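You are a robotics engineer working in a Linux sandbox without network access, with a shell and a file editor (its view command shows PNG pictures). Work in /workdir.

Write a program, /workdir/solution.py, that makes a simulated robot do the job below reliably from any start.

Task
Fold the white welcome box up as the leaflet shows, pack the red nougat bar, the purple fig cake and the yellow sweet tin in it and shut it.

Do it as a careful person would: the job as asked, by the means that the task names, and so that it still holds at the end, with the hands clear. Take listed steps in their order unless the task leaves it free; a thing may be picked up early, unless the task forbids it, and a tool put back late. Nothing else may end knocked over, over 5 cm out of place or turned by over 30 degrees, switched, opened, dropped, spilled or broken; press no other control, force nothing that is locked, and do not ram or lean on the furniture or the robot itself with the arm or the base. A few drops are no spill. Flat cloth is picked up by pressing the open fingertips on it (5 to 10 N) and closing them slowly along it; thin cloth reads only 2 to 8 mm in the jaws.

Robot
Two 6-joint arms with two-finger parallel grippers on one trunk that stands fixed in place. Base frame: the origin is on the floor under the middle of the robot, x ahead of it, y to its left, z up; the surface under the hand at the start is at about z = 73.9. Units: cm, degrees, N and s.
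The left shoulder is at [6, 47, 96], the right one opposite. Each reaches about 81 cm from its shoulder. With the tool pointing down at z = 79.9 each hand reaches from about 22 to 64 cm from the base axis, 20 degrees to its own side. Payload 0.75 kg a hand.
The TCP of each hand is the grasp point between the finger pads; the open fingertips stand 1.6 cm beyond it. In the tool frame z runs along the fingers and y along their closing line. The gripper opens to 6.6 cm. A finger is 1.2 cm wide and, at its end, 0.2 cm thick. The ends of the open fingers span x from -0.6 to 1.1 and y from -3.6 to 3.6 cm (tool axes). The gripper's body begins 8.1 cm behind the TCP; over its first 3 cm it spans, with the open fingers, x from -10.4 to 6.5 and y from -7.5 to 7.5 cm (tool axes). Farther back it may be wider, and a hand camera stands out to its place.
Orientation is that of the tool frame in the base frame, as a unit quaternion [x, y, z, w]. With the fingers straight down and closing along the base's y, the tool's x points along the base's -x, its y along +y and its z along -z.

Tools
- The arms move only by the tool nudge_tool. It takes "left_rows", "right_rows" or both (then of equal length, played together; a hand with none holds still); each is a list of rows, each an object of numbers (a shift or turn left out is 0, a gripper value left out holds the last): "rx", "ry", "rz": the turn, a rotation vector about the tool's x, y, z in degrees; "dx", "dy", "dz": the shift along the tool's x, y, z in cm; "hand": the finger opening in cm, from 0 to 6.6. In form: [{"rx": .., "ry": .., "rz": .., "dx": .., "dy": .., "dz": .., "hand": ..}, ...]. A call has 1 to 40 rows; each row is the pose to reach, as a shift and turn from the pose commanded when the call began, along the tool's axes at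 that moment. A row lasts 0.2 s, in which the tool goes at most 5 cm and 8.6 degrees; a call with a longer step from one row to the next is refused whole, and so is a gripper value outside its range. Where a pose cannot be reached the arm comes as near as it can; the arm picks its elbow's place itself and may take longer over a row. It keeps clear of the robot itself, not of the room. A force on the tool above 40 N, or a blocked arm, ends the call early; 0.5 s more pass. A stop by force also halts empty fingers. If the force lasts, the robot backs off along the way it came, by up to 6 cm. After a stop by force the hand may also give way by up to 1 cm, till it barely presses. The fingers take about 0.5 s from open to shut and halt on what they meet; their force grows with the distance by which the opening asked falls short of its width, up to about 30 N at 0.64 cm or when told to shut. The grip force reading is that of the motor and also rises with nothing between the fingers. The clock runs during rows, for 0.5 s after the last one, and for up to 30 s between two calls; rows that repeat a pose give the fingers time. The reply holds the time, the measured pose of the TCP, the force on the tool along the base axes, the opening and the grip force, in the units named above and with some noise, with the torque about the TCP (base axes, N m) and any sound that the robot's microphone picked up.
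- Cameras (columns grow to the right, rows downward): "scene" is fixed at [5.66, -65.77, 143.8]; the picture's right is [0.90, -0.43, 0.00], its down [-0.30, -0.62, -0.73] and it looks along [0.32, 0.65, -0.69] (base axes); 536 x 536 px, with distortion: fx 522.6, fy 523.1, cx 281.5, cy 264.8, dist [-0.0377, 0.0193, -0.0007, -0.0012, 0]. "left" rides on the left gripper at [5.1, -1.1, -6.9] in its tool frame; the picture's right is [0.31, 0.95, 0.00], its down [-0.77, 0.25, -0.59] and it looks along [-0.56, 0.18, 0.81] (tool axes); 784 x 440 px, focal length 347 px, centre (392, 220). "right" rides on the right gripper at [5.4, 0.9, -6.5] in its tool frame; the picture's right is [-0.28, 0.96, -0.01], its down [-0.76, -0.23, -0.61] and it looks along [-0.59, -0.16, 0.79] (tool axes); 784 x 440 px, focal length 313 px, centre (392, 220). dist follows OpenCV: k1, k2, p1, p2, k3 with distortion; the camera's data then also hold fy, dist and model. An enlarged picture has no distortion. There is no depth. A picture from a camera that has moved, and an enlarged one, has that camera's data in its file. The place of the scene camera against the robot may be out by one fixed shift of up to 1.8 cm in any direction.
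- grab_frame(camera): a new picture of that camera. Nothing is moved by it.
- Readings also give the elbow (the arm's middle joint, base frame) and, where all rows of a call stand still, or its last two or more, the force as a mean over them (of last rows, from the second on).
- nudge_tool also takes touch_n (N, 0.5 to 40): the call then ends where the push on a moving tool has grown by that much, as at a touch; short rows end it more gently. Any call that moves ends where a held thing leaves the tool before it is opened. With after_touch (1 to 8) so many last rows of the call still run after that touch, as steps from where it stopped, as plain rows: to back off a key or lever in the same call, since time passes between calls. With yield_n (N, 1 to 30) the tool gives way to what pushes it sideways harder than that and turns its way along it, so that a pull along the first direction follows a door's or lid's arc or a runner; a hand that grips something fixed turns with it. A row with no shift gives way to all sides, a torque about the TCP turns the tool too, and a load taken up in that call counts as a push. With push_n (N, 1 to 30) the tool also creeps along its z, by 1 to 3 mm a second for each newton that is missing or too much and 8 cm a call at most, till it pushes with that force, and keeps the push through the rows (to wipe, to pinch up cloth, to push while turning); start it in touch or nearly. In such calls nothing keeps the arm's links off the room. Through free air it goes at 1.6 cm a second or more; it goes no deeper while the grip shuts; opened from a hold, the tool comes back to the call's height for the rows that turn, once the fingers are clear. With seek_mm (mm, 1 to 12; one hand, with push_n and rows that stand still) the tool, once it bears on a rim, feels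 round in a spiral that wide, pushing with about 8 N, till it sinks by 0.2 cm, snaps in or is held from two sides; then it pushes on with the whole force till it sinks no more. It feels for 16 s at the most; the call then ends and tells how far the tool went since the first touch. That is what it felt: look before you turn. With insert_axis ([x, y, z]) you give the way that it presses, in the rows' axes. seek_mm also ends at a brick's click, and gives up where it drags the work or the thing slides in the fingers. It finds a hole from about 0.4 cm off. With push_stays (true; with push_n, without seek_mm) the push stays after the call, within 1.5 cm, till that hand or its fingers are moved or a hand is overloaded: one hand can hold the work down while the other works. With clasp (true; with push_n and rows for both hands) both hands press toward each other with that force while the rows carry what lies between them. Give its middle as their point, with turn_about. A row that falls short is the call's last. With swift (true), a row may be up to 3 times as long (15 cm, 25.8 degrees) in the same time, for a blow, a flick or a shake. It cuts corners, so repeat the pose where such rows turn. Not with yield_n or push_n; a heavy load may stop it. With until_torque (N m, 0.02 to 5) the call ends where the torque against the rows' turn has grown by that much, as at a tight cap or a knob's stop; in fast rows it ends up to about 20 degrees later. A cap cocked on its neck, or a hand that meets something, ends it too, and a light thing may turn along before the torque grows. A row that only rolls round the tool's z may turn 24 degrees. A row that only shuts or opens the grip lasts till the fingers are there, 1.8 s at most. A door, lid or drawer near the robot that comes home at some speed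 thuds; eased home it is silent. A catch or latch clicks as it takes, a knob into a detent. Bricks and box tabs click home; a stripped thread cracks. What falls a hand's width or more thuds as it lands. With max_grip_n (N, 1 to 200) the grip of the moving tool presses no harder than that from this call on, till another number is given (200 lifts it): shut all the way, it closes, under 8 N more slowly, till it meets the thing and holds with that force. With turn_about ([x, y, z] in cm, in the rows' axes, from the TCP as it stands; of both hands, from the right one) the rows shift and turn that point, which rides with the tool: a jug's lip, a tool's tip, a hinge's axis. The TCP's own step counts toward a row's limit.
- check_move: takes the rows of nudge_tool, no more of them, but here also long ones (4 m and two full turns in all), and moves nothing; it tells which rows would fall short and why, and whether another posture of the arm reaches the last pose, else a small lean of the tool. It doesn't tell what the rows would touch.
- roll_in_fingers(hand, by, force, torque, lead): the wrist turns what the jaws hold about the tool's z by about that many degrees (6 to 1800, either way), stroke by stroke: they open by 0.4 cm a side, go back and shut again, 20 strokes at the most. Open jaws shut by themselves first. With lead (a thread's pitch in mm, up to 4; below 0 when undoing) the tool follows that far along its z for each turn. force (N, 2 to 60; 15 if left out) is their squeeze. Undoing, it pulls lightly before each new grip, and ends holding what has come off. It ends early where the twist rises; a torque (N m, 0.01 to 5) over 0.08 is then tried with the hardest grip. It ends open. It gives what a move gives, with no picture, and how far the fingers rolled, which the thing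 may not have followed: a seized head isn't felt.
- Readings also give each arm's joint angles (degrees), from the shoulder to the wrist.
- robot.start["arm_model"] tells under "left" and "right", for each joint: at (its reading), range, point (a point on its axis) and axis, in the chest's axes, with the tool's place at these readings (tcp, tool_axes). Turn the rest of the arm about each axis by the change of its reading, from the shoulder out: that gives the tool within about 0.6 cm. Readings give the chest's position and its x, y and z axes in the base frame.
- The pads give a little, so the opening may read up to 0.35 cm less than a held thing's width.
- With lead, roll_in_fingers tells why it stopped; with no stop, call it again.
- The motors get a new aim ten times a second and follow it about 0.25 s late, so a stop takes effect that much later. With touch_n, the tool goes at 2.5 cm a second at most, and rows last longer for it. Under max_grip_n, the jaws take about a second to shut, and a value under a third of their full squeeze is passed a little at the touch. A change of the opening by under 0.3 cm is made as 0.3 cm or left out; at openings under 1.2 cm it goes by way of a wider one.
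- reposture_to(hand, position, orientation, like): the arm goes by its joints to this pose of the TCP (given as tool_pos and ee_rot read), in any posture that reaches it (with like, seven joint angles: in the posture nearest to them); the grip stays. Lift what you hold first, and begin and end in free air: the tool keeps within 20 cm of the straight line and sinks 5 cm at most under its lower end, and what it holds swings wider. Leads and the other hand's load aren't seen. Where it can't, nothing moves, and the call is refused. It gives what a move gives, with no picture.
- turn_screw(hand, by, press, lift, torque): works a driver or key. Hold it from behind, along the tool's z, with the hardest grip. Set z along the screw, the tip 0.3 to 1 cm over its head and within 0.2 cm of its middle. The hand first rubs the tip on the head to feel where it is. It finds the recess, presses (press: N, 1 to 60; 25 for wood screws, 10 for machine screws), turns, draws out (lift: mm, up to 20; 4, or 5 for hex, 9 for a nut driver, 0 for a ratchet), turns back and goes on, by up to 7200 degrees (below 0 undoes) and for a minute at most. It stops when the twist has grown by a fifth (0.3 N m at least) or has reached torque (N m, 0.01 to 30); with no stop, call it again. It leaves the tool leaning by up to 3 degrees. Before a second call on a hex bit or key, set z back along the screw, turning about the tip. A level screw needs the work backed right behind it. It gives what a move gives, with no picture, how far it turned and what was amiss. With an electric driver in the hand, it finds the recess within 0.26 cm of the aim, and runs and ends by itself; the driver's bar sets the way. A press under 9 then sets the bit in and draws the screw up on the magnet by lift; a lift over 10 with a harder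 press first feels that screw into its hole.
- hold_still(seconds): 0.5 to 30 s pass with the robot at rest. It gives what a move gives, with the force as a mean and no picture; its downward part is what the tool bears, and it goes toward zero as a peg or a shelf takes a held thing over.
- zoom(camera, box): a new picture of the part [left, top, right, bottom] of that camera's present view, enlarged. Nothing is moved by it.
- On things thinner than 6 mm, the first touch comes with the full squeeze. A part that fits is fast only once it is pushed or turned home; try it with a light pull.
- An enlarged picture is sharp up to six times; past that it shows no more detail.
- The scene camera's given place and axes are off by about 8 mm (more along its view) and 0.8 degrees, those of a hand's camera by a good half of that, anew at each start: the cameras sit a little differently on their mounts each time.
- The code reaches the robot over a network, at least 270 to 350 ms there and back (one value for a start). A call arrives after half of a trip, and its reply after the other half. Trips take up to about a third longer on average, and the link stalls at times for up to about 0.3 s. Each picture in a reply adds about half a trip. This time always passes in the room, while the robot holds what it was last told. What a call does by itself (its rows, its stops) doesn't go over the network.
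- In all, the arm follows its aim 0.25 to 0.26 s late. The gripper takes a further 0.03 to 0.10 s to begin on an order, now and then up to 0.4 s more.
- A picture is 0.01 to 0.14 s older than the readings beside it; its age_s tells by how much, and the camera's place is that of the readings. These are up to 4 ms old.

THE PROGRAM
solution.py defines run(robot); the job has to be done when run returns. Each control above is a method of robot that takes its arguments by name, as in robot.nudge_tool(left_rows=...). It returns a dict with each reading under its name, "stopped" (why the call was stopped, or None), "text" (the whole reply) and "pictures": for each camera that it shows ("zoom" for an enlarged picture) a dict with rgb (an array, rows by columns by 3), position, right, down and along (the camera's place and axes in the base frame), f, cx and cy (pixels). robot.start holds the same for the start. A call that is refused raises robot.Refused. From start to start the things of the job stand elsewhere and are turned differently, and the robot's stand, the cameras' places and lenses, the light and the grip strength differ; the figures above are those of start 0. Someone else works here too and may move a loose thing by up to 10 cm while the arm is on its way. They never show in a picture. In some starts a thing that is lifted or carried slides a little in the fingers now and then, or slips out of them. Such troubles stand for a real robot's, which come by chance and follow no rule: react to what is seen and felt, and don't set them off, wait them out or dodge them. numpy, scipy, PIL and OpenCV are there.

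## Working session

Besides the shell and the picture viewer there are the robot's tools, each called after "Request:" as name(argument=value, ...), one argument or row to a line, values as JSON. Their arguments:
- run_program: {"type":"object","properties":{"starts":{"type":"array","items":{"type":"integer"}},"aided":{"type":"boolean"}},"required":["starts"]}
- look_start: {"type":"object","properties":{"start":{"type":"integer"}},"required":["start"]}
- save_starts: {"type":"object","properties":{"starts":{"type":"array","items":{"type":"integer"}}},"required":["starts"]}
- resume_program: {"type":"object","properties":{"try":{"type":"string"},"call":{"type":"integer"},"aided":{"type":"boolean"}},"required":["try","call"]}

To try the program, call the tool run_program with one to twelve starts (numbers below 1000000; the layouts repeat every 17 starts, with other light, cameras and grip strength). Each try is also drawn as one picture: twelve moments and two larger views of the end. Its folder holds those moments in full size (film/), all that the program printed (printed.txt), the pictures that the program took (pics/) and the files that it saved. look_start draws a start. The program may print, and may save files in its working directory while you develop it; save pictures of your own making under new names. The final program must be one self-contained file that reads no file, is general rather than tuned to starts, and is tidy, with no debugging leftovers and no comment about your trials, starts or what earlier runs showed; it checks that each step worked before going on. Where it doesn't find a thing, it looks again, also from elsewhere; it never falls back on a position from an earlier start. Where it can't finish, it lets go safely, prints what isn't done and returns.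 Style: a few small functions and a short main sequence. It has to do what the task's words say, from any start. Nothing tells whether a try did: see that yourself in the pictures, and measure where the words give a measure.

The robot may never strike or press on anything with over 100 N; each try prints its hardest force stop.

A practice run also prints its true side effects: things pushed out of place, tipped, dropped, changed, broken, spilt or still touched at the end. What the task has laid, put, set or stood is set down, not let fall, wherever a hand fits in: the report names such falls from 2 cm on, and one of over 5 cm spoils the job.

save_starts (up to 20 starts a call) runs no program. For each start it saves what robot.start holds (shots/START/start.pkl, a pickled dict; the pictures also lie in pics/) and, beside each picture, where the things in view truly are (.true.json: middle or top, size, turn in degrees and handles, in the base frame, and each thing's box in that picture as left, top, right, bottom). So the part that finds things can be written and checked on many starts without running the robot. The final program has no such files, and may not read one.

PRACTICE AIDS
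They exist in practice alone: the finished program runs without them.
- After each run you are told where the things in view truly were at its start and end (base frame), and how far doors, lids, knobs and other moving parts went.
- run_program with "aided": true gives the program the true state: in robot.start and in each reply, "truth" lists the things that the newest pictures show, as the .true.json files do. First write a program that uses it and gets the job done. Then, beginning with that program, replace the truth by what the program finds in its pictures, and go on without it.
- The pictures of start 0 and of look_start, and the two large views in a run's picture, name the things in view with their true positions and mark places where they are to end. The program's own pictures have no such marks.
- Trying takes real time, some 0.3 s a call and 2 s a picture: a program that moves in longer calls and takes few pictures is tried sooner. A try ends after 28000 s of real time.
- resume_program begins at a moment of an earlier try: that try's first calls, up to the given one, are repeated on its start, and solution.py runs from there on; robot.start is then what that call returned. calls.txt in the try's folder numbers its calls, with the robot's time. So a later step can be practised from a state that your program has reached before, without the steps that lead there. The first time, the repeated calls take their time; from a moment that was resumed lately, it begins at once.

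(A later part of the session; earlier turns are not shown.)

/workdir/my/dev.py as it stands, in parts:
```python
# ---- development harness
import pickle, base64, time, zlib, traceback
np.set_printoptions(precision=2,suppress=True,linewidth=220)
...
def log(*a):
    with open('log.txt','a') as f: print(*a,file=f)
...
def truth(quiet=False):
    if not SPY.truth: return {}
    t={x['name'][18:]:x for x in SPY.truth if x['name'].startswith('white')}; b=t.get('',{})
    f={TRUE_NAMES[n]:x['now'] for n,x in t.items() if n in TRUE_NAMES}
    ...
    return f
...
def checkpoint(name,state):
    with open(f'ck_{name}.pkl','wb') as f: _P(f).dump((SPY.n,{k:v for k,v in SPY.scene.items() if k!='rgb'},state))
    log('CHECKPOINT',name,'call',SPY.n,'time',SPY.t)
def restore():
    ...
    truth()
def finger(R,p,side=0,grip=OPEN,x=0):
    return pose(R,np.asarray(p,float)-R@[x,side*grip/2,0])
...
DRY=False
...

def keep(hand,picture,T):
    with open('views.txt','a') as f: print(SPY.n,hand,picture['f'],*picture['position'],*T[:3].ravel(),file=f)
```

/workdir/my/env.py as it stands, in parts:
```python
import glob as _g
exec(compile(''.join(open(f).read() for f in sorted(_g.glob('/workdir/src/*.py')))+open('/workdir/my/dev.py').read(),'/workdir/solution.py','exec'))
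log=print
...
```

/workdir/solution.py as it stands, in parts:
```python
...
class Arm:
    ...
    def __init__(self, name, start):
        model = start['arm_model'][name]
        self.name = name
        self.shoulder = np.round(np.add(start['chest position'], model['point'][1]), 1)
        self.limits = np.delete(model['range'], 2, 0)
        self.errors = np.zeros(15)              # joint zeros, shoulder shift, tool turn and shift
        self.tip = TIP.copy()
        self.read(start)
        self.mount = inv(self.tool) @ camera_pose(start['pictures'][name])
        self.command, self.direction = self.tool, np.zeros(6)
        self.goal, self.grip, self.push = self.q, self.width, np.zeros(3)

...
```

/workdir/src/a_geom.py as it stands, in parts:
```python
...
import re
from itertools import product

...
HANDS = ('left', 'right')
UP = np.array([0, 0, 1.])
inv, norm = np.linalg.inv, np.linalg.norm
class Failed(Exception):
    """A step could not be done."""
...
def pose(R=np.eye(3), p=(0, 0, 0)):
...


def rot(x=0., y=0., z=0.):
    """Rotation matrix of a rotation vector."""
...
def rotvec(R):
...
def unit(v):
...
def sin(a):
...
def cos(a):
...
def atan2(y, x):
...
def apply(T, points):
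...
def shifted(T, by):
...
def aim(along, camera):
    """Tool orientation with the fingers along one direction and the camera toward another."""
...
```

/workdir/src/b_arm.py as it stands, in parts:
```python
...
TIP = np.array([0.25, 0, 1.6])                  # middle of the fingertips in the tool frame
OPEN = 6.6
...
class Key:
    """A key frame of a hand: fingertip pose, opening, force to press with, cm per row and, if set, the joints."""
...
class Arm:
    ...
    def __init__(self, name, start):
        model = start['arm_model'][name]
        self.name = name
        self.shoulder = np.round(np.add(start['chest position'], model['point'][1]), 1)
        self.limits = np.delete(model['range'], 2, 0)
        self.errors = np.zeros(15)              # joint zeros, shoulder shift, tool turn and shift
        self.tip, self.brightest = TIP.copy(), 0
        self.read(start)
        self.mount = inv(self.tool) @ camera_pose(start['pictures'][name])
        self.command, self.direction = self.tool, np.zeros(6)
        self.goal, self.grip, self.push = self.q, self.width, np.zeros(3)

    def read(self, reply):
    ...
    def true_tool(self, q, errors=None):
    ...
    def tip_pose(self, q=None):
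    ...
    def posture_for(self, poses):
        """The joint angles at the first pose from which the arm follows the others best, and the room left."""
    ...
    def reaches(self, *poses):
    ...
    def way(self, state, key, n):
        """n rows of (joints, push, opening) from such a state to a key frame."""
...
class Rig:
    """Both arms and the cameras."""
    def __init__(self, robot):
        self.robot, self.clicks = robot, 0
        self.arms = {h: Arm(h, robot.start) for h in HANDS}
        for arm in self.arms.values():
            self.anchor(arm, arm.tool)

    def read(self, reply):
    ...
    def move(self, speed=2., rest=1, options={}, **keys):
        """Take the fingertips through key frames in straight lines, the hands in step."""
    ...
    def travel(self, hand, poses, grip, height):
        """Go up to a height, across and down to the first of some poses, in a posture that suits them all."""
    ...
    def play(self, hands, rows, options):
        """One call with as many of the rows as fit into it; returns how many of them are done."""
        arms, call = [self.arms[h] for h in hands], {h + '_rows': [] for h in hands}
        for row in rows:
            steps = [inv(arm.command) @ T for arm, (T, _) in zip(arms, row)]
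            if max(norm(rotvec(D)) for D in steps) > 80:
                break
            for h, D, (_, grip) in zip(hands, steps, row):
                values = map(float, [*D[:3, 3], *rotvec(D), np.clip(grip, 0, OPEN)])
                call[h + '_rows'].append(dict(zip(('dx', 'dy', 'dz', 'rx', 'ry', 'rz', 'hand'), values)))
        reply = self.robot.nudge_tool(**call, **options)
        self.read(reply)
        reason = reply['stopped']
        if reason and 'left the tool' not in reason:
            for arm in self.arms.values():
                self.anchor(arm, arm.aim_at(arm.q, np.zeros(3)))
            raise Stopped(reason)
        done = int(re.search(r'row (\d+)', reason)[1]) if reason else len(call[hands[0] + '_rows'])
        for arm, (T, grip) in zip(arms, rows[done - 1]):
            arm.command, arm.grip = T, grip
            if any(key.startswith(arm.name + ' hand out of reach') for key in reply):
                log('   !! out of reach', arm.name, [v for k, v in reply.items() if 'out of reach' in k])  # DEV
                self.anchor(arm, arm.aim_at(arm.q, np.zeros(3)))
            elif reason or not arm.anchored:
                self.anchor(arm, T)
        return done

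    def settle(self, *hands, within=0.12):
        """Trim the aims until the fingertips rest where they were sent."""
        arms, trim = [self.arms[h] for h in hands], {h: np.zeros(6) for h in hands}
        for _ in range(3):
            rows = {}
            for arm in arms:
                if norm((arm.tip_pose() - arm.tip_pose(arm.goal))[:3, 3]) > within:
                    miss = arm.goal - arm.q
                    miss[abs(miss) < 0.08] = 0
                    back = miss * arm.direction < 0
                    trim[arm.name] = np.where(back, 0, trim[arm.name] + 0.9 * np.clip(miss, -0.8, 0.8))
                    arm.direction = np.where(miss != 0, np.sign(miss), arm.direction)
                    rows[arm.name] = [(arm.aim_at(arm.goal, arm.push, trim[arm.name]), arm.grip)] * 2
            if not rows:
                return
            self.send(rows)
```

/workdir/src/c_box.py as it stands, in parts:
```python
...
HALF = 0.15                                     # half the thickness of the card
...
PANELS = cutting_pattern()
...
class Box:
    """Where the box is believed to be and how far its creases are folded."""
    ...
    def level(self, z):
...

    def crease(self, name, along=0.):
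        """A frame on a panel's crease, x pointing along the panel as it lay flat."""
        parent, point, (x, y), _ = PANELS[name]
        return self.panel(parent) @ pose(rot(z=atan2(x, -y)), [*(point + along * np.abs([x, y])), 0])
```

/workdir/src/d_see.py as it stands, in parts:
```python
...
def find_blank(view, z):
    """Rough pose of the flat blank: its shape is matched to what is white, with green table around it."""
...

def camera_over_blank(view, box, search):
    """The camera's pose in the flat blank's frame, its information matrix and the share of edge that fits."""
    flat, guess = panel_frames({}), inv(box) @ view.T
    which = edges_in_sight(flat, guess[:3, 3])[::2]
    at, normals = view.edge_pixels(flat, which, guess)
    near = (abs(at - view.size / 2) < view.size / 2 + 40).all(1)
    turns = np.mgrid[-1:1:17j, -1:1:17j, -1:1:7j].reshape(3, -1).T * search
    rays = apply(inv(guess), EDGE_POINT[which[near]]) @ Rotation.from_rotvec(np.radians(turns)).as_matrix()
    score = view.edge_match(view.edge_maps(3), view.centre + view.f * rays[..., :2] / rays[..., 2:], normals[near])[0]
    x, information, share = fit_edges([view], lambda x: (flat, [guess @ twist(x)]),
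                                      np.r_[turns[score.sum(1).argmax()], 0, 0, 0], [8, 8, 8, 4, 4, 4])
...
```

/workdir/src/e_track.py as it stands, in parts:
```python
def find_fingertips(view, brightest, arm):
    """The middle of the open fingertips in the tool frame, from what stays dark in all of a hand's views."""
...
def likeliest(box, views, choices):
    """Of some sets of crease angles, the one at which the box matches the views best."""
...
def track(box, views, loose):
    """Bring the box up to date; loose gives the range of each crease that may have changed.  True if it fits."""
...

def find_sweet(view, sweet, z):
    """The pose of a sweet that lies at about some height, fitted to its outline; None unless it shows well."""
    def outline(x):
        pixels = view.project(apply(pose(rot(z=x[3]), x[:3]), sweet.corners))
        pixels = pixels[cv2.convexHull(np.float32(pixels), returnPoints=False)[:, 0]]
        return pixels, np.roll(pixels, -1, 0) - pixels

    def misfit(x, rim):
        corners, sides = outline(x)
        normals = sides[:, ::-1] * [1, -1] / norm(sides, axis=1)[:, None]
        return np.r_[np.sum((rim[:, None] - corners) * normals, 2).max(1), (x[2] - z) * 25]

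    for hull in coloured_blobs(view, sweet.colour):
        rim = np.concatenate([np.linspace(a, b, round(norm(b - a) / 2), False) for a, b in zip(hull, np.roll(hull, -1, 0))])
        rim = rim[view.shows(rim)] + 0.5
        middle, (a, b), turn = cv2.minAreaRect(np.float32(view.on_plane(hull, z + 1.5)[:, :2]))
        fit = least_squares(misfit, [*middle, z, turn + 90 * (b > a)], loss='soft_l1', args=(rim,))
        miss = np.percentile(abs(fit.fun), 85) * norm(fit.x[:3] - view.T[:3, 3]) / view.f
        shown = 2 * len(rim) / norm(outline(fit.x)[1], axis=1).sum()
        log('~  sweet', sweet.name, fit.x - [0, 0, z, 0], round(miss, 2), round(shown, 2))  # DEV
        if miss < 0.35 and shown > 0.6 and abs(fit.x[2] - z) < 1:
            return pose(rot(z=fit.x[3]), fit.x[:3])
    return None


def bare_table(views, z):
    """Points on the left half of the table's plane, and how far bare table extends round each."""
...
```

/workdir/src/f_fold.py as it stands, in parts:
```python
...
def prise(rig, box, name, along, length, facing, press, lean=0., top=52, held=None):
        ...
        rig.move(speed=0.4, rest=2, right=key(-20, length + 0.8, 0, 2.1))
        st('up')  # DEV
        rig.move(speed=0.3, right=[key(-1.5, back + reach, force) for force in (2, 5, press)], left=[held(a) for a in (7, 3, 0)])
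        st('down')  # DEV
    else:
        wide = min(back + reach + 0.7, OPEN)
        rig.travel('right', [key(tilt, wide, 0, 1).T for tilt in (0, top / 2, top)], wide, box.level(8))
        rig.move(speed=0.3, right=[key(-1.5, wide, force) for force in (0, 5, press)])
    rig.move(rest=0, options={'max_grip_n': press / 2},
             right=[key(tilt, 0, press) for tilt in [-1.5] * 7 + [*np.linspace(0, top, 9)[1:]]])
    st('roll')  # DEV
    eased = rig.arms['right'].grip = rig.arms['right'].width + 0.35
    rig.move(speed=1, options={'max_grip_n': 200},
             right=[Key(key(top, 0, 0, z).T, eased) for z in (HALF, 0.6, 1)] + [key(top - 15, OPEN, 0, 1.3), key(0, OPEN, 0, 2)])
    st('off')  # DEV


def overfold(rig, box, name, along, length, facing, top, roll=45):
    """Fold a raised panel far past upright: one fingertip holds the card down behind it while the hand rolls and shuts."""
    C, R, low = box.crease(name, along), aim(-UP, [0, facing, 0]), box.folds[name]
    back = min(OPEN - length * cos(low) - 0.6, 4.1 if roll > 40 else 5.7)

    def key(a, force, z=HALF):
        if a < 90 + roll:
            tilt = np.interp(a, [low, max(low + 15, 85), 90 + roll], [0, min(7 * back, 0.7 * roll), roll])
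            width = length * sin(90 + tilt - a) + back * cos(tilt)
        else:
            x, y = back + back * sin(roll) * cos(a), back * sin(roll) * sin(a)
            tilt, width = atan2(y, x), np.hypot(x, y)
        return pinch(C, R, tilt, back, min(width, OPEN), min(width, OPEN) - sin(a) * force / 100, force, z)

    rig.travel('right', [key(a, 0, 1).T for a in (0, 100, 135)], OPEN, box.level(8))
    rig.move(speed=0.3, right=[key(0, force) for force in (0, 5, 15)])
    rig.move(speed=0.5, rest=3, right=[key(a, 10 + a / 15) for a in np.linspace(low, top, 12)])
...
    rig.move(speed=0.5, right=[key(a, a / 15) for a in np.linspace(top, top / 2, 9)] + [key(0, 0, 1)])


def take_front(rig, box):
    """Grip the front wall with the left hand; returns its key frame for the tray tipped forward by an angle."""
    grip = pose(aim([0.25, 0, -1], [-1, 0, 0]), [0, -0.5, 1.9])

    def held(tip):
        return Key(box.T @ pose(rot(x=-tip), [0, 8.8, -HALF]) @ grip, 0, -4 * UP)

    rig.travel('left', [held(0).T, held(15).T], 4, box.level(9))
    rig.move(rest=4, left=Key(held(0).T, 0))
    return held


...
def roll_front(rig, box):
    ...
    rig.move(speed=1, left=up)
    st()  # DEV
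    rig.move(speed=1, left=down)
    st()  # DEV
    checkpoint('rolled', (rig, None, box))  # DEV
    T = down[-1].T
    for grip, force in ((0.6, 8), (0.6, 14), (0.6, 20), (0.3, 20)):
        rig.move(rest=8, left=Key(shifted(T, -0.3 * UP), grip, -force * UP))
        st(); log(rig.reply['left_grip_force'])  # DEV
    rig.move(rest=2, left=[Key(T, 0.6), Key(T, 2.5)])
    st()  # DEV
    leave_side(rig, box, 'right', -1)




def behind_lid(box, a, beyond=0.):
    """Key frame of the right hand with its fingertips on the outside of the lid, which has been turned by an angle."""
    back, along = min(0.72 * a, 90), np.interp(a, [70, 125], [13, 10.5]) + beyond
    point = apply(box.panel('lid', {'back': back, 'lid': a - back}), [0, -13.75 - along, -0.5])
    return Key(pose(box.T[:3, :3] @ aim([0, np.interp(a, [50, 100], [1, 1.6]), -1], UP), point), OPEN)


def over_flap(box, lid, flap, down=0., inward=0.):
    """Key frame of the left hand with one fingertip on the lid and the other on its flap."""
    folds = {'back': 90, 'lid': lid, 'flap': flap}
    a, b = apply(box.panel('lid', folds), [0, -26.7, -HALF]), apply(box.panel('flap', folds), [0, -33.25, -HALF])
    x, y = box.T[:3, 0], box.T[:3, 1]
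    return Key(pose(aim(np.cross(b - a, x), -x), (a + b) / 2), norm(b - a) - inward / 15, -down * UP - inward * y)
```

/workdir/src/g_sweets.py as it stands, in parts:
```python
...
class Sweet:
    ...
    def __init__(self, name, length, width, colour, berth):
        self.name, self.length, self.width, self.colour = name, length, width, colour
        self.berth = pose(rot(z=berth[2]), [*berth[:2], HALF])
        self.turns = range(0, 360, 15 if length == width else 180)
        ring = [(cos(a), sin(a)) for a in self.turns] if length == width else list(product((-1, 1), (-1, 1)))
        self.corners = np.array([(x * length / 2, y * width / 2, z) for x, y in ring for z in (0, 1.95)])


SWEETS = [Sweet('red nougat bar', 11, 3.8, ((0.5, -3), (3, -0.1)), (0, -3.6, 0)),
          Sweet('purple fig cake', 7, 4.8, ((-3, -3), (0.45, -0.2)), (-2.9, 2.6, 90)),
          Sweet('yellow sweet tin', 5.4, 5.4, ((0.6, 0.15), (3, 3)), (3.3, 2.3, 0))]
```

```bash
cd /workdir && cp -r src src_old && python3 - <<'E'
p='src/f_fold.py'; s=open(p).read()
def cut(a,b): return s[s.index(a):s.index(b)]
new='''# ---------------------------------------------------------------- handling the box

OWN_SIDE = {'left': 1, 'right': -1}


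def withdraw(rig, box, hand, away=20, height=17):
    """Take a hand up and back to where its camera overlooks the box."""
    side = OWN_SIDE[hand]
    T = pose(aim(-UP, [0, side, 0]), [33, side * max(side * box.T[1, 3] + away, 3), box.level(height)])
    rig.travel(hand, [T], OPEN, box.level(8))


def look(rig, box, hands, loose={}):
    """Bring the box up to date from the cameras of some hands, if need be from other places."""
    for place in ((20, 17), (16, 25), (28, 22)):
        for hand in hands:
            withdraw(rig, box, hand, *place)
        views = [rig.view(hand) for hand in hands]
        if track(box, views, loose):
            return views
    raise Failed('the box cannot be made out')


def let_go(rig):
    """Ease the fingers open and draw both hands back."""
    for hand, arm in rig.arms.items():
        T, arm.grip = arm.tip_pose(), arm.width
        keys = [Key(T @ pose(p=[0, 0, -back]), min(arm.width + wider, OPEN), speed=back / 2)
                for back, wider in ((0.4, 0.5), (1.2, 2), (7, 2))]
        with suppress(Stopped):
            rig.move(options={'max_grip_n': 200}, **{hand: keys})


def repeat(rig, stroke, check, tries, what):
    """Do a stroke until the check after it passes."""
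    for _ in range(tries):
        try:
            stroke()
        except Stopped:
            log('   !! STOPPED', traceback.format_exc().split('in stroke')[-1][:150], repr(sys.exc_info()[1])[:90])  # DEV
            let_go(rig)
        if check():
            return
    raise Failed(what)


def pin(rig, box, hand, at, lean=0.):
    """Hold the box down with the open fingertips, the hand leaning toward its shoulder."""
    side = OWN_SIDE[hand]
    T = box.T @ pose(aim([0, -side * lean, -1], [0, side, 0]), [*at, HALF + 0.5 * lean])
    rig.travel(hand, [shifted(T, UP), T], OPEN, box.level(9))
    rig.move(speed=0.4, **{hand: [Key(T, push=-force * UP) for force in (0, 4, 14)]})
    return T


def feel_card(rig, box, hand):
    """Press on the card to learn how far the fingertips truly stand out."""
    arm, T = rig.arms[hand], pin(rig, box, hand, (0, 10 * OWN_SIDE[hand]))
    for _ in range(3):
        log('~feel', hand, round(arm.tip_pose()[2, 3] - T[2, 3], 2))  # DEV
        arm.tip[2] += arm.tip_pose()[2, 3] - T[2, 3]
        rig.move(speed=0.4, **{hand: Key(T, push=-14 * UP)})
    rig.move(speed=0.5, **{hand: [T, shifted(T, UP)]})


def place(rig, box, x, y):
    """Slide the box under two fingertips until it lies square at a place."""
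    arm, goal = rig.arms['right'], pose(p=[x, y, box.level(0)])
    for _ in range(4):
        if abs(box.T[0, 3] - x) < 1 and abs(box.T[1, 3] - y) < 2 and norm(rotvec(box.T)) < 4:
            return
        start = pin(rig, box, 'right', (0, -4))
        end = goal @ inv(box.T) @ start
        rig.move(speed=1, right=Key(end, push=4.5 * unit((end - start)[:3, 3]) - 14 * UP))
        rig.move(right=[arm.tip_pose(), shifted(arm.tip_pose(), UP)])
        log('~drag', x, y)  # DEV
        look(rig, box, ['right'])


def take_side(rig, box, hand, along, lean, z):
    """Grip the near side from above, which also sets it upright."""
    side = OWN_SIDE[hand]
    T = box.T @ pose(aim([0, -lean * side, -1], [0, -side, 0]), [-8.15, along, z])
    rig.travel(hand, [shifted(T, -0.7 * box.T[:3, 0])], 4, box.level(9))
    rig.move(speed=0.3, rest=3, **{hand: Key(T, 0)})
    return T


def leave_side(rig, box, hand, back=6):
    T = shifted(rig.arms[hand].tip_pose(), -0.7 * box.T[:3, 0])
    rig.move(**{hand: [Key(T, 4, speed=0.4), T @ pose(p=[0, 0, -back])]})


def take_front(rig, box, x, y):
    """Grip the front wall with the left hand and slide the box to a place; returns the hand's key for a tipped box."""
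    grip, goal = pose(aim([0.25, 0, -1], [-1, 0, 0]), [0, -0.5, 1.9]), pose(p=[x, y, box.level(0)])

    def held(tip, T=goal):
        return Key(T @ pose(rot(x=-tip), [0, 8.8, -HALF]) @ grip, 0, -4 * UP)

    first = held(0, box.T).T
    rig.travel('left', [first, held(0).T, held(15).T], 4, box.level(9))
    rig.move(speed=1, left=[Key(first, 0)] * 5 + [held(0)])
    box.T = goal
    return held


def leave_front(rig):
    T = rig.arms['left'].tip_pose()
    rig.move(left=[Key(T, 3)] * 3 + [shifted(T, 6 * UP)])


# ---------------------------------------------------------------- folding

def pinch(C, R, tilt, back, width, grip, force, z=HALF):
    """Key frame of a hand with one fingertip behind a crease and the other toward the panel's edge."""
    turned = rot(y=-tilt) @ R
    finger = [-back, 0, z + 0.5 * abs(R[2, 0]) + 0.15 * sin(tilt)]
    return Key(C @ pose(turned, finger + np.sign(turned[0, 1]) * turned[:, 1] * width / 2), grip, -force * UP)


def prise(rig, box, name, along, length, facing, press=16, lean=0., held=None):
    """Bend a low panel up: one finger presses behind the crease, the other takes the edge, and the hand rolls.

    If the left hand holds the box, it first tips it, so that the edge comes to lie well up the finger."""
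    arm, C, R = rig.arms['right'], box.crease(name, along), aim([0, lean, -1], [0, facing, 0])
    reach, top = length * cos(22 if held else box.folds[name]), 52
    back = min(OPEN - reach - 0.5, 0.9)

    def key(tilt, grip, force, z=HALF):
        return pinch(C, R, tilt, back + 0.8 * bool(held), grip or back + reach - 0.3 * (tilt / 50) ** 2, grip, force, z)

    if held:
        ready = pinch(C, R, -20, 5.7 - length, OPEN, OPEN, 0, 2.6)
        rig.travel('right', [ready.T] + [key(tilt, 0, 0).T for tilt in (0, top / 2, top)], OPEN, box.level(8))
        rig.move(speed=1, left=held(11))
        rig.move(speed=0.4, rest=2, right=key(-20, length + 0.8, 0, 2.1))
        rig.move(speed=0.3, right=[key(-1.5, back + reach, force) for force in (2, 5, press)],
                 left=[held(tip) for tip in (7, 3, 0)])
    else:
        wide = min(back + reach + 0.7, OPEN)
        rig.travel('right', [key(tilt, wide, 0, 1).T for tilt in (0, top / 2, top)], wide, box.level(8))
        rig.move(speed=0.3, right=[key(-1.5, wide, force) for force in (0, 5, press)])
    miss = (inv(C) @ (arm.tip_pose() - arm.target))[:3, 3]; peek(rig, 'right')  # DEV
    rig.move(rest=0, options={'max_grip_n': press / 2},
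             right=[key(tilt, 0, press) for tilt in [-1.5] * 7 + [*np.linspace(0, top, 9)[1:]]])
    log('prise', name, miss, 'w', arm.width, rig.reply['right_grip_force'], peek(rig, 'right', name))  # DEV
    arm.grip = arm.width + 0.35
    rig.move(speed=1, options={'max_grip_n': 200}, right=[key(top, 0, 0, z).T for z in (HALF, 0.6, 1)]
             + [key(top - 15, OPEN, 0, 1.3), key(0, OPEN, 0, 2)])


'''+cut('def overfold','def take_front').replace("""    rig.view('right'); log('over', name, top, truth(1).get(name), rig.arms['right'].width, DRY or rig.reply['right_contact_force'])  # DEV
""","""    log('over', name, top, peek(rig, 'right', name), rig.arms['right'].width, rig.reply['right_contact_force'])  # DEV
""")+'''def fold_side(rig, box, sign):
    """Prise a side up, first by its back ear, and overfold it until it stands."""
    side, ear = (name + ('+' if sign > 0 else '-') for name in ('side', 'back ear'))

    def stroke():
        if box.folds[side] > 30:
            place(rig, box, 36 - sign, -15)
            overfold(rig, box, side, 4.5, 5.15, -sign, 135 if box.folds[side] < 55 else 150)
            return
        place(rig, box, 35.5 - 2 * sign, -14)
        if box.folds[side] > 11:
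            prise(rig, box, side, -6, 5.15, -sign)
        elif box.folds[ear] > 14:
            prise(rig, box, side, -9.8, 5, -sign)
        else:
            prise(rig, box, ear, sign * 10.9, 5.66, sign, 14, 0.25 * sign)

    def stands():
        look(rig, box, ['right'], {side: (0, 95), ear: (-3, 50)})
        return box.folds[side] > 73

    repeat(rig, stroke, stands, 14, 'a side does not stand up')


def fold_sides(rig, box):
    for sign in (1, -1):
        fold_side(rig, box, sign)


def tuck_ear(rig, box, hand, name):
    """Take an ear round its crease with one finger, the other behind the side, and nip the two together."""
    side = PANELS[name][0]
    C = box.crease(name, np.sign(PANELS[side][1][0]) * 11.4, {side: 86})

    def key(a, away=0):
        middle, down = rot(y=-a / 2) @ UP, [-0.27, -np.sign(C[2, 1]), 0]
        reach = 3.2 * sin(a / 2) - 1.2 - 0.15 * cos(a / 2) - away
        return Key(C @ pose(aim(down, -middle), reach * middle), 6.4 * cos(a / 2) + 0.2)

    rig.travel(hand, [key(-15, 1).T] + [key(a).T for a in (0, 60, 120, 180)], OPEN, box.level(9))
    rig.move(speed=1, rest=3, **{hand: [key(a) for a in np.linspace(-15, 164, 12)]})
    log('tuck', name, peek(rig, hand, name), rig.arms[hand].width, rig.reply[hand + '_grip_force'])  # DEV
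    rig.move(speed=1.5, **{hand: [key(a) for a in np.linspace(164, 60, 6)] + [shifted(key(60, 0.5).T, 4 * UP)]})


def fold_ear(rig, box, name, x, y):
    """One hand pins the blank while the other tucks an ear in."""
    hand, helper, at, lean = ('left', 'right', -17, 0.2) if 'front' in name else ('right', 'left', 13, 0.3)

    def stroke():
        place(rig, box, x, y)
        pin(rig, box, helper, (0, at), lean)
        tuck_ear(rig, box, hand, name)

    def tucked():
        look(rig, box, [helper, hand], {name: (0, 120)})
        return box.folds[name] > 78

    repeat(rig, stroke, tucked, 4, 'an ear does not stay in')


def fold_ears(rig, box):
    for name, x, y in (('back ear-', 37, -13), ('front ear-', 37, -13), ('back ear+', 33.5, -7), ('front ear+', 33.5, -7)):
        fold_ear(rig, box, name, x, y)


def reach_under_front(rig, box):
    """One hand lifts the box by a side, so that a finger of the other gets under the front wall and raises it."""
    hold = box.T @ pose(aim([0, 0.25, -1], [0, -1, 0]), [-8.4, -1, 2])
    C, R = box.crease('front', -4), rot(y=45) @ aim(-UP, [0, 1, 0])

    def under(a, radius=8.8):
        return C @ pose(R, rot(y=-a) @ [radius, 0, 0])

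    rig.travel('left', [under(2.5, 13), under(3), under(95)], 0, box.level(9))
    rig.travel('right', [hold], 4, box.level(9))
    rig.move(speed=1, right=[Key(hold, 0)] * 4 + [shifted(hold, 4.5 * UP)])
    rig.move(speed=1, left=[under(3, 9.7), under(15, 9), under(25)], right=[shifted(hold, 4.5 * UP)] * 2 + [hold])
    rig.move(left=[under(a) for a in (35, 50, 65, 80, 80, 80, 65, 45, 25)] + [under(25, 13), under(45, 15)])
    rig.move(right=[Key(hold, 4)] * 3)


def roll_front(rig, box):
    """One finger takes the inner wall over the ears and down, while the other backs the front wall."""
    def key(front, over, tilt, along=17.6, force=0):
        panel = inv(box.T) @ box.panel('inner', {'front': front, 'top': over / 2, 'inner': over / 2})
        tip = apply(panel, [1, along, -0.2])
        width = max((9 - tip[1]) / cos(tilt), 0)
        R = aim([0, -sin(tilt), -cos(tilt)], [-1, 0, 0])
        return Key(box.T @ pose(R, tip + width / 2 * np.array([0, cos(tilt), -sin(tilt)])), width,
                   force * (box.T @ panel)[:3, 2])

    def astride(y, z, grip, force=0):
        return Key(box.T @ pose(aim(-UP, [-1, 0, 0]), [1, y, z]), grip, -force * UP)

    low = box.folds['front'] - 15
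    up = [key(a, 0, 35) for a in np.linspace(low, 90, 5)] + [key(90, a, 35, force=3) for a in range(15, 106, 10)]
    down = [key(90, a, min(35, 0.6 * (176 - a)), force=(176 - a) / 25) for a in range(116, 177, 10)]
    take_side(rig, box, 'right', -2, 0.3, 2)
    rig.travel('left', [key(low - 5, 0, 35, along=21).T] + [k.T for k in (up + down)[::4]], 0, box.level(12))
    rig.move(speed=1, left=up)
    log('roll', peek(rig, 'left', *ROLLED))  # DEV
    rig.move(speed=1, left=down)
    log('roll', peek(rig, 'left', *ROLLED), rig.arms['left'].width)  # DEV
    rig.move(speed=0.4, left=[astride(7.8, 2, 2.5)] * 3 + [astride(7.8, 0.8, 2.5)] * 2 + [astride(8.2, 0.9, 0.3)] * 6)
    rig.move(speed=0.4, left=[astride(8.2, 0.7, 0.5, force) for force in np.linspace(6, 20, 12)])
    log('roll', peek(rig, 'left', *ROLLED), rig.arms['left'].width)  # DEV
    rig.move(rest=2, left=[astride(8.2, 0.8, 0.5), astride(8, 1, 3), astride(8, 8, 3)])
    leave_side(rig, box, 'right')


def press_tabs(rig, box):
    T = box.T @ pose(aim(-UP, [0, 1, 0]), [0, 8.2, 5.3])
    rig.travel('left', [shifted(T, UP), T], OPEN, box.level(9))
    rig.move(speed=0.3, rest=3, left=[Key(T, push=-force * UP) for force in range(0, 25, 3)])
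    log('press', peek(rig, 'left', *ROLLED), rig.reply['left_contact_force'])  # DEV
    rig.move(speed=1, left=[T, shifted(T, 2 * UP)])


ROLLED = dict.fromkeys(['front', 'top', 'inner', 'side+', 'side-', 'front ear+', 'front ear-'], 90)


def fold_front(rig, box):
    """Raise the front wall, roll the inner wall over the ears and press its tabs into their slots."""
    clicks = rig.clicks

    def stroke():
        if box.folds['front'] < 22:
            place(rig, box, 35, -11)
            reach_under_front(rig, box)
        elif box.folds['front'] < 80:
            place(rig, box, 35, -7)
            roll_front(rig, box)
        else:
            press_tabs(rig, box)

    def locked():
        views = look(rig, box, HANDS, {'front': (0, 90)})
        sprung = [{'front': a, 'top': b / 3, 'inner': b, 'side+': 77, 'side-': 77}
                  for a in range(0, 70, 4) for b in range(0, 91, 15)]
        box.folds.update(likeliest(box, views, sprung + [ROLLED]))
        log('front', [round(box.folds[n]) for n in ROLLED], rig.clicks - clicks)  # DEV
        return box.folds['front'] > 80 and rig.clicks > clicks

    repeat(rig, stroke, locked, 8, 'the front wall does not lock')


def crease_lid_panel(rig, box, name, x, along, length, facing, tops, wanted):
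    """Fold a wing or the flap in while the lid lies on the table and the left hand holds the box."""
    def stroke():
        held = take_front(rig, box, x, -5)
        look(rig, box, ['right'])
        if box.folds[name] < 29:
            prise(rig, box, name, along, length, facing, held=held)
            look(rig, box, ['right'], {name: (0, 60)})
        for top in tops:
            if 29 <= box.folds[name] < min(top / 2 - 8, wanted):
                overfold(rig, box, name, along, length, facing, top, 45 if top < 150 else 33)
                look(rig, box, ['right'], {name: (0, 110)})
        leave_front(rig)

    def folded():
        look(rig, box, HANDS, {name: (0, 110)})
        return box.folds[name] >= wanted

    repeat(rig, stroke, folded, 5, 'the wings and the flap are not all folded in')


def crease_lid(rig, box):
    crease_lid_panel(rig, box, 'wing+', 33, -23, 4.43, -1, (140, 176), 80)
    crease_lid_panel(rig, box, 'wing-', 40.5, -23, 4.43, 1, (140, 176), 80)
    crease_lid_panel(rig, box, 'flap', 36, 0, 4.27, -1, (115,), 46)


'''+cut('def behind_lid','def over_flap')+'''def raise_lid(rig, box):
    """Tip the box sideways so that the right hand gets under the lid, and bend the back wall and the lid up."""
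    def stroke():
        take_front(rig, box, 37, -1)
        leave_front(rig)
        look(rig, box, HANDS)
        T, edge = take_side(rig, box, 'left', -1, 0.65, 0.9), box.T @ pose(p=[8.3, 0, 0])
        tipped = edge @ pose(rot(y=20)) @ inv(edge) @ T
        rig.travel('right', [behind_lid(box, 4, 8).T] + [behind_lid(box, a).T for a in (5, 60, 115)], OPEN, box.level(8))
        rig.move(speed=1, left=tipped)
        rig.move(speed=1, right=[behind_lid(box, 4, 2), behind_lid(box, 16)],
                 left=[tipped, Key(shifted(T, -0.4 * UP), 0, -15 * UP)])
        rig.move(right=[behind_lid(box, a) for a in range(25, 116, 15)])
        log('lid up', peek(rig, 'left', 'back', 'lid'))  # DEV
        rig.move(right=[behind_lid(box, a) for a in range(100, 24, -15)] + [behind_lid(box, 25, 12)])
        leave_side(rig, box, 'left')

    def raised():
        look(rig, box, ['left'], {'back': (0, 60)})
        return box.folds['back'] > 20

    repeat(rig, stroke, raised, 3, 'the back wall and the lid are not raised')


'''+s[s.index('def over_flap'):]+'''

def tuck_flap(rig, box):
    """The right hand backs the box while the left bends the flap in behind the front wall and presses the lid down."""
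    backing = box.T @ pose(aim([0, 0.85, -1], UP), [0, -9.4, 3.6])
    on_top = box.T @ pose(aim([0, 0.08, -1], [-1, 0, 0]), [0, 6.8, 5.5])
    steps = ((69, 60, 3, 0), (69, 75, 3, 2), (70, 90, 3, 3), (71, 107, 3, 3), (78, 107, 4, 3))
    rig.travel('left', [over_flap(box, *a).T for a in ((60, 45), (69, 45), (78, 105), (90, 40))], OPEN, box.level(15))
    rig.move(speed=0.4, left=over_flap(box, 69, 48, 3))
    rig.move(right=[shifted(rig.arms['right'].target, [0, -2, 1.5]), shifted(backing, [0, -2, 4]),
                    shifted(backing, [0, -1.5, 0]), Key(backing, speed=0.5)])
    log('backed', peek(rig, 'left', 'back', 'lid', 'flap', 'wing+', 'wing-'))  # DEV
    rig.move(speed=0.6, left=[over_flap(box, *step) for step in steps],
             right=[Key(backing, push=0.7 * step[3] * box.T[:3, 1]) for step in steps])
    log('tucked', peek(rig, 'left', 'back', 'lid', 'flap', 'wing+', 'wing-'))  # DEV
    rig.move(speed=0.5, right=backing,
             left=[over_flap(box, 79, 80, 4), over_flap(box, 83, 45, 6), Key(on_top, 5.4, -8 * UP), Key(on_top, 5.4, -14 * UP)])
    log('pressed', peek(rig, 'left', 'back', 'lid', 'flap', 'wing+', 'wing-'))  # DEV
    rig.move(speed=0.5, left=[on_top, shifted(on_top, 4 * UP)], right=shifted(backing, [0, -2, 2]))


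def shut_lid(rig, box):
    look(rig, box, ['left'], {'back': (15, 60)})
    take_side(rig, box, 'left', 3, 0.85, 2.9)
    rig.travel('right', [behind_lid(box, 25, 8).T] + [behind_lid(box, a).T for a in (25, 60, 100, 160)], OPEN, box.level(8))
    rig.move(right=[behind_lid(box, a) for a in range(25, 131, 15)])
    leave_side(rig, box, 'left', 12)
    rig.move(speed=1, right=[behind_lid(box, a) for a in (140, 150, 158)])
    log('leaning', peek(rig, 'left', 'back', 'lid', 'flap', 'wing+', 'wing-'))  # DEV
    box.folds.update(back=90, lid=64)
    tuck_flap(rig, box)
    box.folds = dict.fromkeys(box.folds, 90)
    look(rig, box, HANDS)
'''
open(p,'w').write(new)
p='src/c_box.py'; s=open(p).read()
s=s.replace("def crease(self, name, along=0.):","def crease(self, name, along, folds={}):").replace("return self.panel(parent) @","return self.panel(parent, folds) @")
open(p,'w').write(s)
p='src/a_geom.py'; s=open(p).read()
s=s.replace("from itertools","from contextlib import suppress\nfrom itertools")
open(p,'w').write(s)
p='src/b_arm.py'; s=open(p).read()
s=s[:s.index("\n    def settle")]+"\n\n"
s=s.replace("self.robot, self.clicks = robot, 0","self.robot, self.clicks, self.carrying = robot, 0, False").replace("if reason and 'left the tool' not in reason:","if reason and (self.carrying or 'left the tool' not in reason):").replace("self.tip, self.brightest = TIP.copy(), 0","self.tip = TIP.copy()")
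open(p,'w').write(s)
E
cat >> src/g_sweets.py <<'E'
LOOKOUTS = [((30, 38), (37, 38)), ((30, 15), (35, 12)), ((42, 20), (55, 16)),       # camera, and what it looks at
            ((42, 38), (50, 38)), ((28, 26), (30, 26)), ((28, 4), (30, -2)), ((40, 10), (50, 0))]
HAND_CORNERS = [(x, side * y, z) for x, y, z in ((-2.4, 7.5, -9), (1.4, 7.5, -9), (-2.4, 7.5, -11.3), (1.4, 7.5, -11.3),
                                                 (-11, 3.2, -11), (6.5, 2.3, -7.5), (6.5, 2.3, -11.5)) for side in (-1, 1)]
TRUNK_FRONT, WORK_ZONE = 18.3, 25               # the least x for a low hand; the y up to which folding needs the table


def view_from(rig, hand, eye, target, z, height=38):
    """A picture taken from above a point of the table, toward another."""
    arm = rig.arms[hand]
    camera = pose(aim([*np.subtract(target, eye), -height], [-1, 0, 0]) @ rot(z=90), [*eye, z + height])
    rig.travel(hand, [camera @ inv(arm.mount) @ pose(p=arm.tip)], OPEN, z + 9)
    return rig.view(hand)


def look_for(rig, sweets, z, lookouts, at_least=1):
    """Look from one place after another until the sweets are found; returns their poses and the views."""
    found, views = {}, []
    for eye, target in lookouts:
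        views.append(view_from(rig, 'left', eye, target, z))
        for sweet in sweets:
            T = find_sweet(views[-1], sweet, z)
            if T is not None:
                found[sweet] = shifted(T, (z - T[2, 3]) * UP)
        if len(found) == len(sweets) and len(views) >= at_least:
            return found, views
    raise Failed('the ' + ' and the '.join(s.name for s in sweets if s not in found) + ' cannot be found')


def plan_grip(arm, sweet, at, goals):
    """The most upright poses of the hand in which to take a sweet and to set it down at one of some goals."""
    def workable(poses):
        poses = [T for T in poses if apply(T, HAND_CORNERS)[:, 0].min() > TRUNK_FRONT]
        return [(T, q) for T in poses for q, room in [arm.posture_for([shifted(T, 8 * UP), T])] if room > 8]

    ways = product((0, 12, -12, 24, -24, 35, -35), (0, 10, -10), (0, 12, -12, 24, -24))
    for lean, tilt, skew in sorted(ways, key=lambda angles: np.abs(angles) @ [1, 3, 1.5]):
        R = aim(-UP, [1, 0, 0]) @ rot(y=lean) @ rot(x=tilt)
        grip = pose(R, UP + R[:, 2] / R[2, 2] * (0.55 * abs(sin(lean)) + 2.8 * abs(sin(tilt)) - 0.55))
        takes = workable([at @ pose(rot(z=turn + skew)) @ grip for turn in sweet.turns])
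        puts = takes and workable([goal @ pose(rot(z=turn)) @ grip for goal in goals for turn in (0, 180)])
        if puts:
            log('~grip', sweet.name, lean, tilt, skew)  # DEV
            take, put = min(product(takes, puts), key=lambda pair: norm(pair[0][1] - pair[1][1]))
            return take[0], put[0]
    raise Failed(f'the {sweet.name} is out of reach')


def move_sweet(rig, sweet, at, goals):
    """Take a sweet gently to one of some poses, unless it has moved, is missed or slips out."""
    arm, height = rig.arms['left'], at[2, 3] + 8
    take, put = plan_grip(arm, sweet, at, goals)
    rig.travel('left', [shifted(take, 5.5 * UP), take], OPEN, height)
    now = find_sweet(rig.view('left'), sweet, at[2, 3], 0.4)
    log('take', sweet.name, at[:2, 3], now is not None and (now - at)[:3, 3], '->', put[:2, 3])  # DEV
    if now is None or sweet.distance(now, at) > 2.2:
        return
    take = shifted(take, np.clip((now - at)[:3, 3], [-3, -3, -0.25], [3, 3, 0.4]))
    rig.move(speed=1, left=take)
    rig.move(rest=8, options={'max_grip_n': 4.5}, left=Key(take, 0))
    log('gripped', arm.width, rig.reply['left_grip_force'], (arm.tip_pose() - take)[:3, 3])  # DEV
    rig.carrying = True
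    for T in (shifted(put, 0.1 * UP), take):    # if the way is barred, it goes back to where it was
        with suppress(Stopped):
            if abs(arm.width - sweet.width) < 0.7:
                rig.travel('left', [shifted(T, 2 * UP), T], 0, height)
                rig.move(speed=0.6, left=T)
            break
    rig.carrying, arm.grip, T = False, arm.width, arm.tip_pose()
    rig.move(options={'max_grip_n': 200}, left=[Key(T, arm.width + 0.9)] * 3 + [shifted(T, 6 * UP)])


def clear_table(rig, z):
    """Set those sweets aside that lie where the box is to be folded."""
    for _ in range(10):
        found, views = look_for(rig, SWEETS, z, LOOKOUTS, 3)
        in_the_way = [s for s in SWEETS if apply(found[s], s.corners)[:, 1].min() < WORK_ZONE - 1 or found[s][0, 3] < 26]
        if not in_the_way:
            return
        sweet, (grid, room) = in_the_way[0], bare_table(views, z)
        room = np.minimum(np.minimum(room, grid[..., 1] - WORK_ZONE), sweet.length / 3 + 3.3)
        merit = (room - 0.02 * norm(grid[..., :2] - [33, 30], axis=2)) * (abs(grid[..., 0] - 41) < 13)
        spot = grid[np.unravel_index(merit.argmax(), merit.shape)]
        try:
            move_sweet(rig, sweet, found[sweet], [pose(rot(z=turn), spot) for turn in range(0, 180, 30)])
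        except Stopped:
            let_go(rig)
    raise Failed('the sweets cannot be set aside')


def pack_sweet(rig, box, sweet):
    lookouts, z = [(box.T[:2, 3] + [-3, 6], box.T[:2, 3] + [3, 0])] + LOOKOUTS, box.level(-HALF)
    at = look_for(rig, [sweet], z, lookouts[1:] + lookouts[:1])[0][sweet]

    def stroke():
        look(rig, box, ['left'])
        move_sweet(rig, sweet, at, [box.T @ sweet.berth])

    def packed():
        nonlocal at
        at = look_for(rig, [sweet], z, lookouts)[0][sweet]
        log('packed', sweet.name, round(sweet.distance(at, box.T @ sweet.berth), 2))  # DEV
        return sweet.distance(at, box.T @ sweet.berth) < 1.3

    repeat(rig, stroke, packed, 5, f'the {sweet.name} is not in its place in the box')


def pack(rig, box):
    for sweet in SWEETS:
        pack_sweet(rig, box, sweet)


E
python3 - <<'E'
p='/workdir/src/g_sweets.py'; s=open(p).read()
s=s.replace("""for z in (0, 1.95)])
""","""for z in (0, 1.95)])

    def distance(self, A, B):
        \"\"\"How far the sweet's outline at one pose is from that at another.\"\"\"
        return norm((apply(A, self.corners)[:, None] - apply(B, self.corners))[..., :2], axis=2).min(1).max()
""")
open(p,'w').write(s)
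p='/workdir/src/e_track.py'; s=open(p).read()
s=s.replace("def find_sweet(view, sweet, z):","def find_sweet(view, sweet, z, share=0.6):").replace("shown > 0.6","shown > share")
open(p,'w').write(s)
old=open('/workdir/src_old/d_see.py').read()
E
cat > src/h_main.py <<'E'
# ---------------------------------------------------------------- getting ready

class Survey:
    """Calibrates the arms on the flat blank and finds where that lies, from all views taken so far."""
    SPREAD = np.array([0.7, 0.6, 0.6, 2, 2, 3, 0.5, 0.5, 0.5, 0.4, 0.4, 1, 0.9, 0.9, 0.9])
    POSES = [(90, 30, 18), (135, 10, 14), (45, 10, 14), (180, 20, 14),              # camera's bearing, lean, height
             (225, 25, 10), (270, 0, 14), (270, 40, 9), (315, 30, 10), (0, 0, 16), (180, 35, 10), (90, 15, 10)]

    def __init__(self, rig):
        self.rig, self.z, self.places, self.views = rig, 74., [], []
        self.brightest = dict.fromkeys(HANDS, 0)

    @property
    def blank(self):
        x, y, turn = self.places[-1]
        return pose(rot(z=turn), [x, y, self.z])

    def moved_to(self, T):
        self.places.append(np.array([*T[:2, 3], atan2(T[1, 0], T[0, 0])]))

    def add(self, arm, view):
        """Take a view in; if the blank does not show where it was, it is sought anywhere."""
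        self.brightest[arm.name] = np.maximum(self.brightest[arm.name], view.rgb.mean(2))
        camera, information, share = camera_over_blank(view, self.blank) if self.places else (None, None, 0)
        if share < 0.6:
            camera, information, share = camera_over_blank(view, find_blank(view, self.z))
        if share < 0.6:
            log('~survey miss', arm.name, share)  # DEV
            return False
        slack = 7 if sum(v[0] is arm for v in self.views) < 2 else 2.5
        if not self.places or norm(apply(view.T @ inv(camera) - self.blank, [[0, 8, 0], [0, -8, 0]]), axis=1).max() > slack:
            log('new place', (view.T @ inv(camera))[:3, 3])  # DEV
            self.moved_to(view.T @ inv(camera))
        log('~survey', arm.name, round(share, 2), rotvec(inv(self.blank @ camera) @ view.T), (self.blank @ camera - view.T)[:3, 3])  # DEV
        noise = 2 * inv(information + 1e-3 * np.eye(6)) + np.diag([0.12] * 3 + [0.05] * 3) ** 2
        self.views.append((arm, arm.q, len(self.places) - 1, camera, np.linalg.cholesky(inv(noise)).T))
        self.solve()
        return True

    def solve(self):
        def misfit(x):
            errors, places = dict(zip(HANDS, x[:30].reshape(2, 15))), x[31:].reshape(-1, 3)
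            out = [x[:30] / np.tile(self.SPREAD, 2), [x[30] - 74], (places - self.places).ravel() / 20]
            for arm, q, place, camera, weight in self.views:
                blank = pose(rot(z=places[place, 2]), [*places[place, :2], x[30]])
                D = inv(blank @ camera) @ arm.true_tool(q, errors[arm.name]) @ arm.mount
                r = weight @ np.r_[rotvec(D), D[:3, 3]]
                out.append(r / (1 + r @ r / 30) ** 0.25)
            return np.concatenate(out)

        left, right = self.rig.arms.values()
        x = least_squares(misfit, np.r_[left.errors, right.errors, self.z, np.ravel(self.places)], method='lm', ftol=1e-4).x
        left.errors, right.errors, self.z, self.places = x[:15], x[15:30], x[30], list(x[31:].reshape(-1, 3))

    def tour(self, hand, wanted):
        """Look at the blank from several sides with one hand, find its fingertips and take it out of the way."""
        arm, side, good = self.rig.arms[hand], OWN_SIDE[hand], 0
        for bearing, lean, height in self.POSES * 2:
            x, y, z = self.blank[:3, 3]
            toward = np.array([cos(bearing), side * sin(bearing), 0])
            R = aim(0.2 * toward + [0.1, -side * sin(lean) / cos(lean), -1], toward)
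            along, eye = R @ arm.mount[:3, 2], R @ (arm.mount[:3, 3] - TIP)
            target = [np.clip(x, 33, 36), side * max(side * y + 2, -5), z]
            T = pose(R, (target - eye + 0.8 * along * (height + eye[2]) / along[2]) * [1, 1, 0] + (z + height) * UP)
            if arm.reaches(T):
                self.rig.travel(hand, [T], OPEN, z + 12)
                view = self.rig.view(hand)
                good += self.add(arm, view)
                tip = find_fingertips(view, self.brightest[hand], arm) if good >= wanted else None
                if tip is not None:
                    arm.tip = tip
                    return stand_by(self.rig, hand)
        raise Failed(f'the {hand} hand cannot be calibrated')


def stand_by(rig, hand):
    rig.travel(hand, [pose(aim(-UP, [-1, OWN_SIDE[hand], 0]), [32, 36 * OWN_SIDE[hand], 96])], OPEN, 90)


def get_ready(rig):
    """Find the blank, clear the table round it, slide it to the middle and calibrate both arms on it."""
    survey = Survey(rig)
    stand_by(rig, 'left')
    lookouts = [((33, -20), (38, -18)), ((30, -35), (36, -28)), ((30, -8), (34, -5)), ((40, -25), (48, -20))]
    if not any(survey.add(rig.arms['right'], view_from(rig, 'right', *lookout, survey.z, 42)) for lookout in lookouts):
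        raise Failed('the flat box cannot be found')
    for hand in ('right', 'left'):
        survey.tour(hand, 4)
    clear_table(rig, survey.z - HALF)
    stand_by(rig, 'left')
    box = Box(survey.blank)
    look(rig, box, ['right'])
    feel_card(rig, box, 'right')
    place(rig, box, 34, -10)
    survey.moved_to(box.T)
    for hand in ('right', 'left'):
        survey.tour(hand, 9)
    box.T = survey.blank
    residuals(survey)  # DEV
    feel_card(rig, box, 'left')
    stand_by(rig, 'left')
    feel_card(rig, box, 'right')
    return box


# ---------------------------------------------------------------- the job

STEPS = [('fold the sides up', fold_sides), ('fold the ears in', fold_ears), ('roll the front wall over', fold_front),
         ('fold the wings and the flap in', crease_lid), ('raise the back wall and the lid', raise_lid),
         ('pack the sweets', pack), ('shut the lid', shut_lid)]


def run(robot):
    rig, to_do = Rig(robot), list(STEPS)
    try:
        box = get_ready(rig)
        while to_do:
            to_do[0][1](rig, box)
            to_do.pop(0)
    except (Failed, robot.Refused) as why:
        let_go(rig)
        print(f'Stopped, as {why}. Not done:', ', '.join(name for name, _ in to_do))
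    else:
        print('The box is folded, packed and shut.')
E
sed -i 's/def camera_over_blank(view, box, search):/def camera_over_blank(view, box):/; s/np.mgrid\[-1:1:17j, -1:1:17j, -1:1:7j\].reshape(3, -1).T \* search/np.mgrid[-6:6:17j, -6:6:17j, -6:6:7j].reshape(3, -1).T/' src/d_see.py
python3 - <<'E'
p='/workdir/my/dev.py'; s=open(p).read()
s=s[:s.index('def finger(')]+s[s.index('def keep('):]
s=s.replace("import pickle,","import sys, pickle,").replace("    truth()\n","")
s+='''DRY=False; PEEK=True; THINGS={}
def things():
    return {x['name']:x for x in SPY.truth or []}
def peek(rig,hand,*names):
    if DRY or not SPY.truth or not PEEK: return ''
    rig.view(hand); t=truth(1)
    return ' '.join('%s=%.0f'%(n.replace(' ear','E'),t[n]) for n in names if n in t)
def seen(box,share,loose):
    t=truth(1); b=things().get('white welcome box')
    log('  see #%d %.2f'%(SPY.n,share),box.T[:2,3],'%.1f'%rotvec(box.T)[2],'err %s'%np.round(box.T[:2,3]-b['centre'][:2],1) if b else '',
        ' '.join('%s=%.0f%s'%(n.replace(' ear','E'),box.folds[n],'/%.0f'%t[n] if n in t and abs(t[n]-box.folds[n])>2 else '') for n in box.folds if n in loose or abs(t.get(n,box.folds[n])-box.folds[n])>6))
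def residuals(sv):
    for h,arm in sv.rig.arms.items():
        r=[]
        for a,q,place,camera,_ in sv.views:
            if a is arm and place==len(sv.places)-1:
                A=sv.blank@camera@inv(arm.mount)@pose(p=arm.tip); B=arm.tip_pose(q); r.append([*(A-B)[:3,3],norm(rotvec(inv(A)@B))])
        if r: log('resid',h,len(r),np.sqrt(np.mean(np.square(r),0)),arm.errors[:6])
def stages(robot,first,last):
    if first==0: rig=Rig(robot); box=get_ready(rig); checkpoint(0,(rig,box)); first=1
    else: rig,box=restore()
    for i in range(first,last+1):
        STEPS[i-1][1](rig,box); checkpoint(i,(rig,box))
'''
open(p,'w').write(s)
E
grep -n "def fingertip_pixel\|class Survey" src/*.py; tail -5 src/d_see.py
```

```text
src/h_main.py:3:class Survey:
    x, information, share = fit_edges([view], lambda x: (flat, [guess @ twist(x)]),
                                      np.r_[turns[score.sum(1).argmax()], 0, 0, 0], [8, 8, 8, 4, 4, 4])
    return guess @ twist(x), information, share
```

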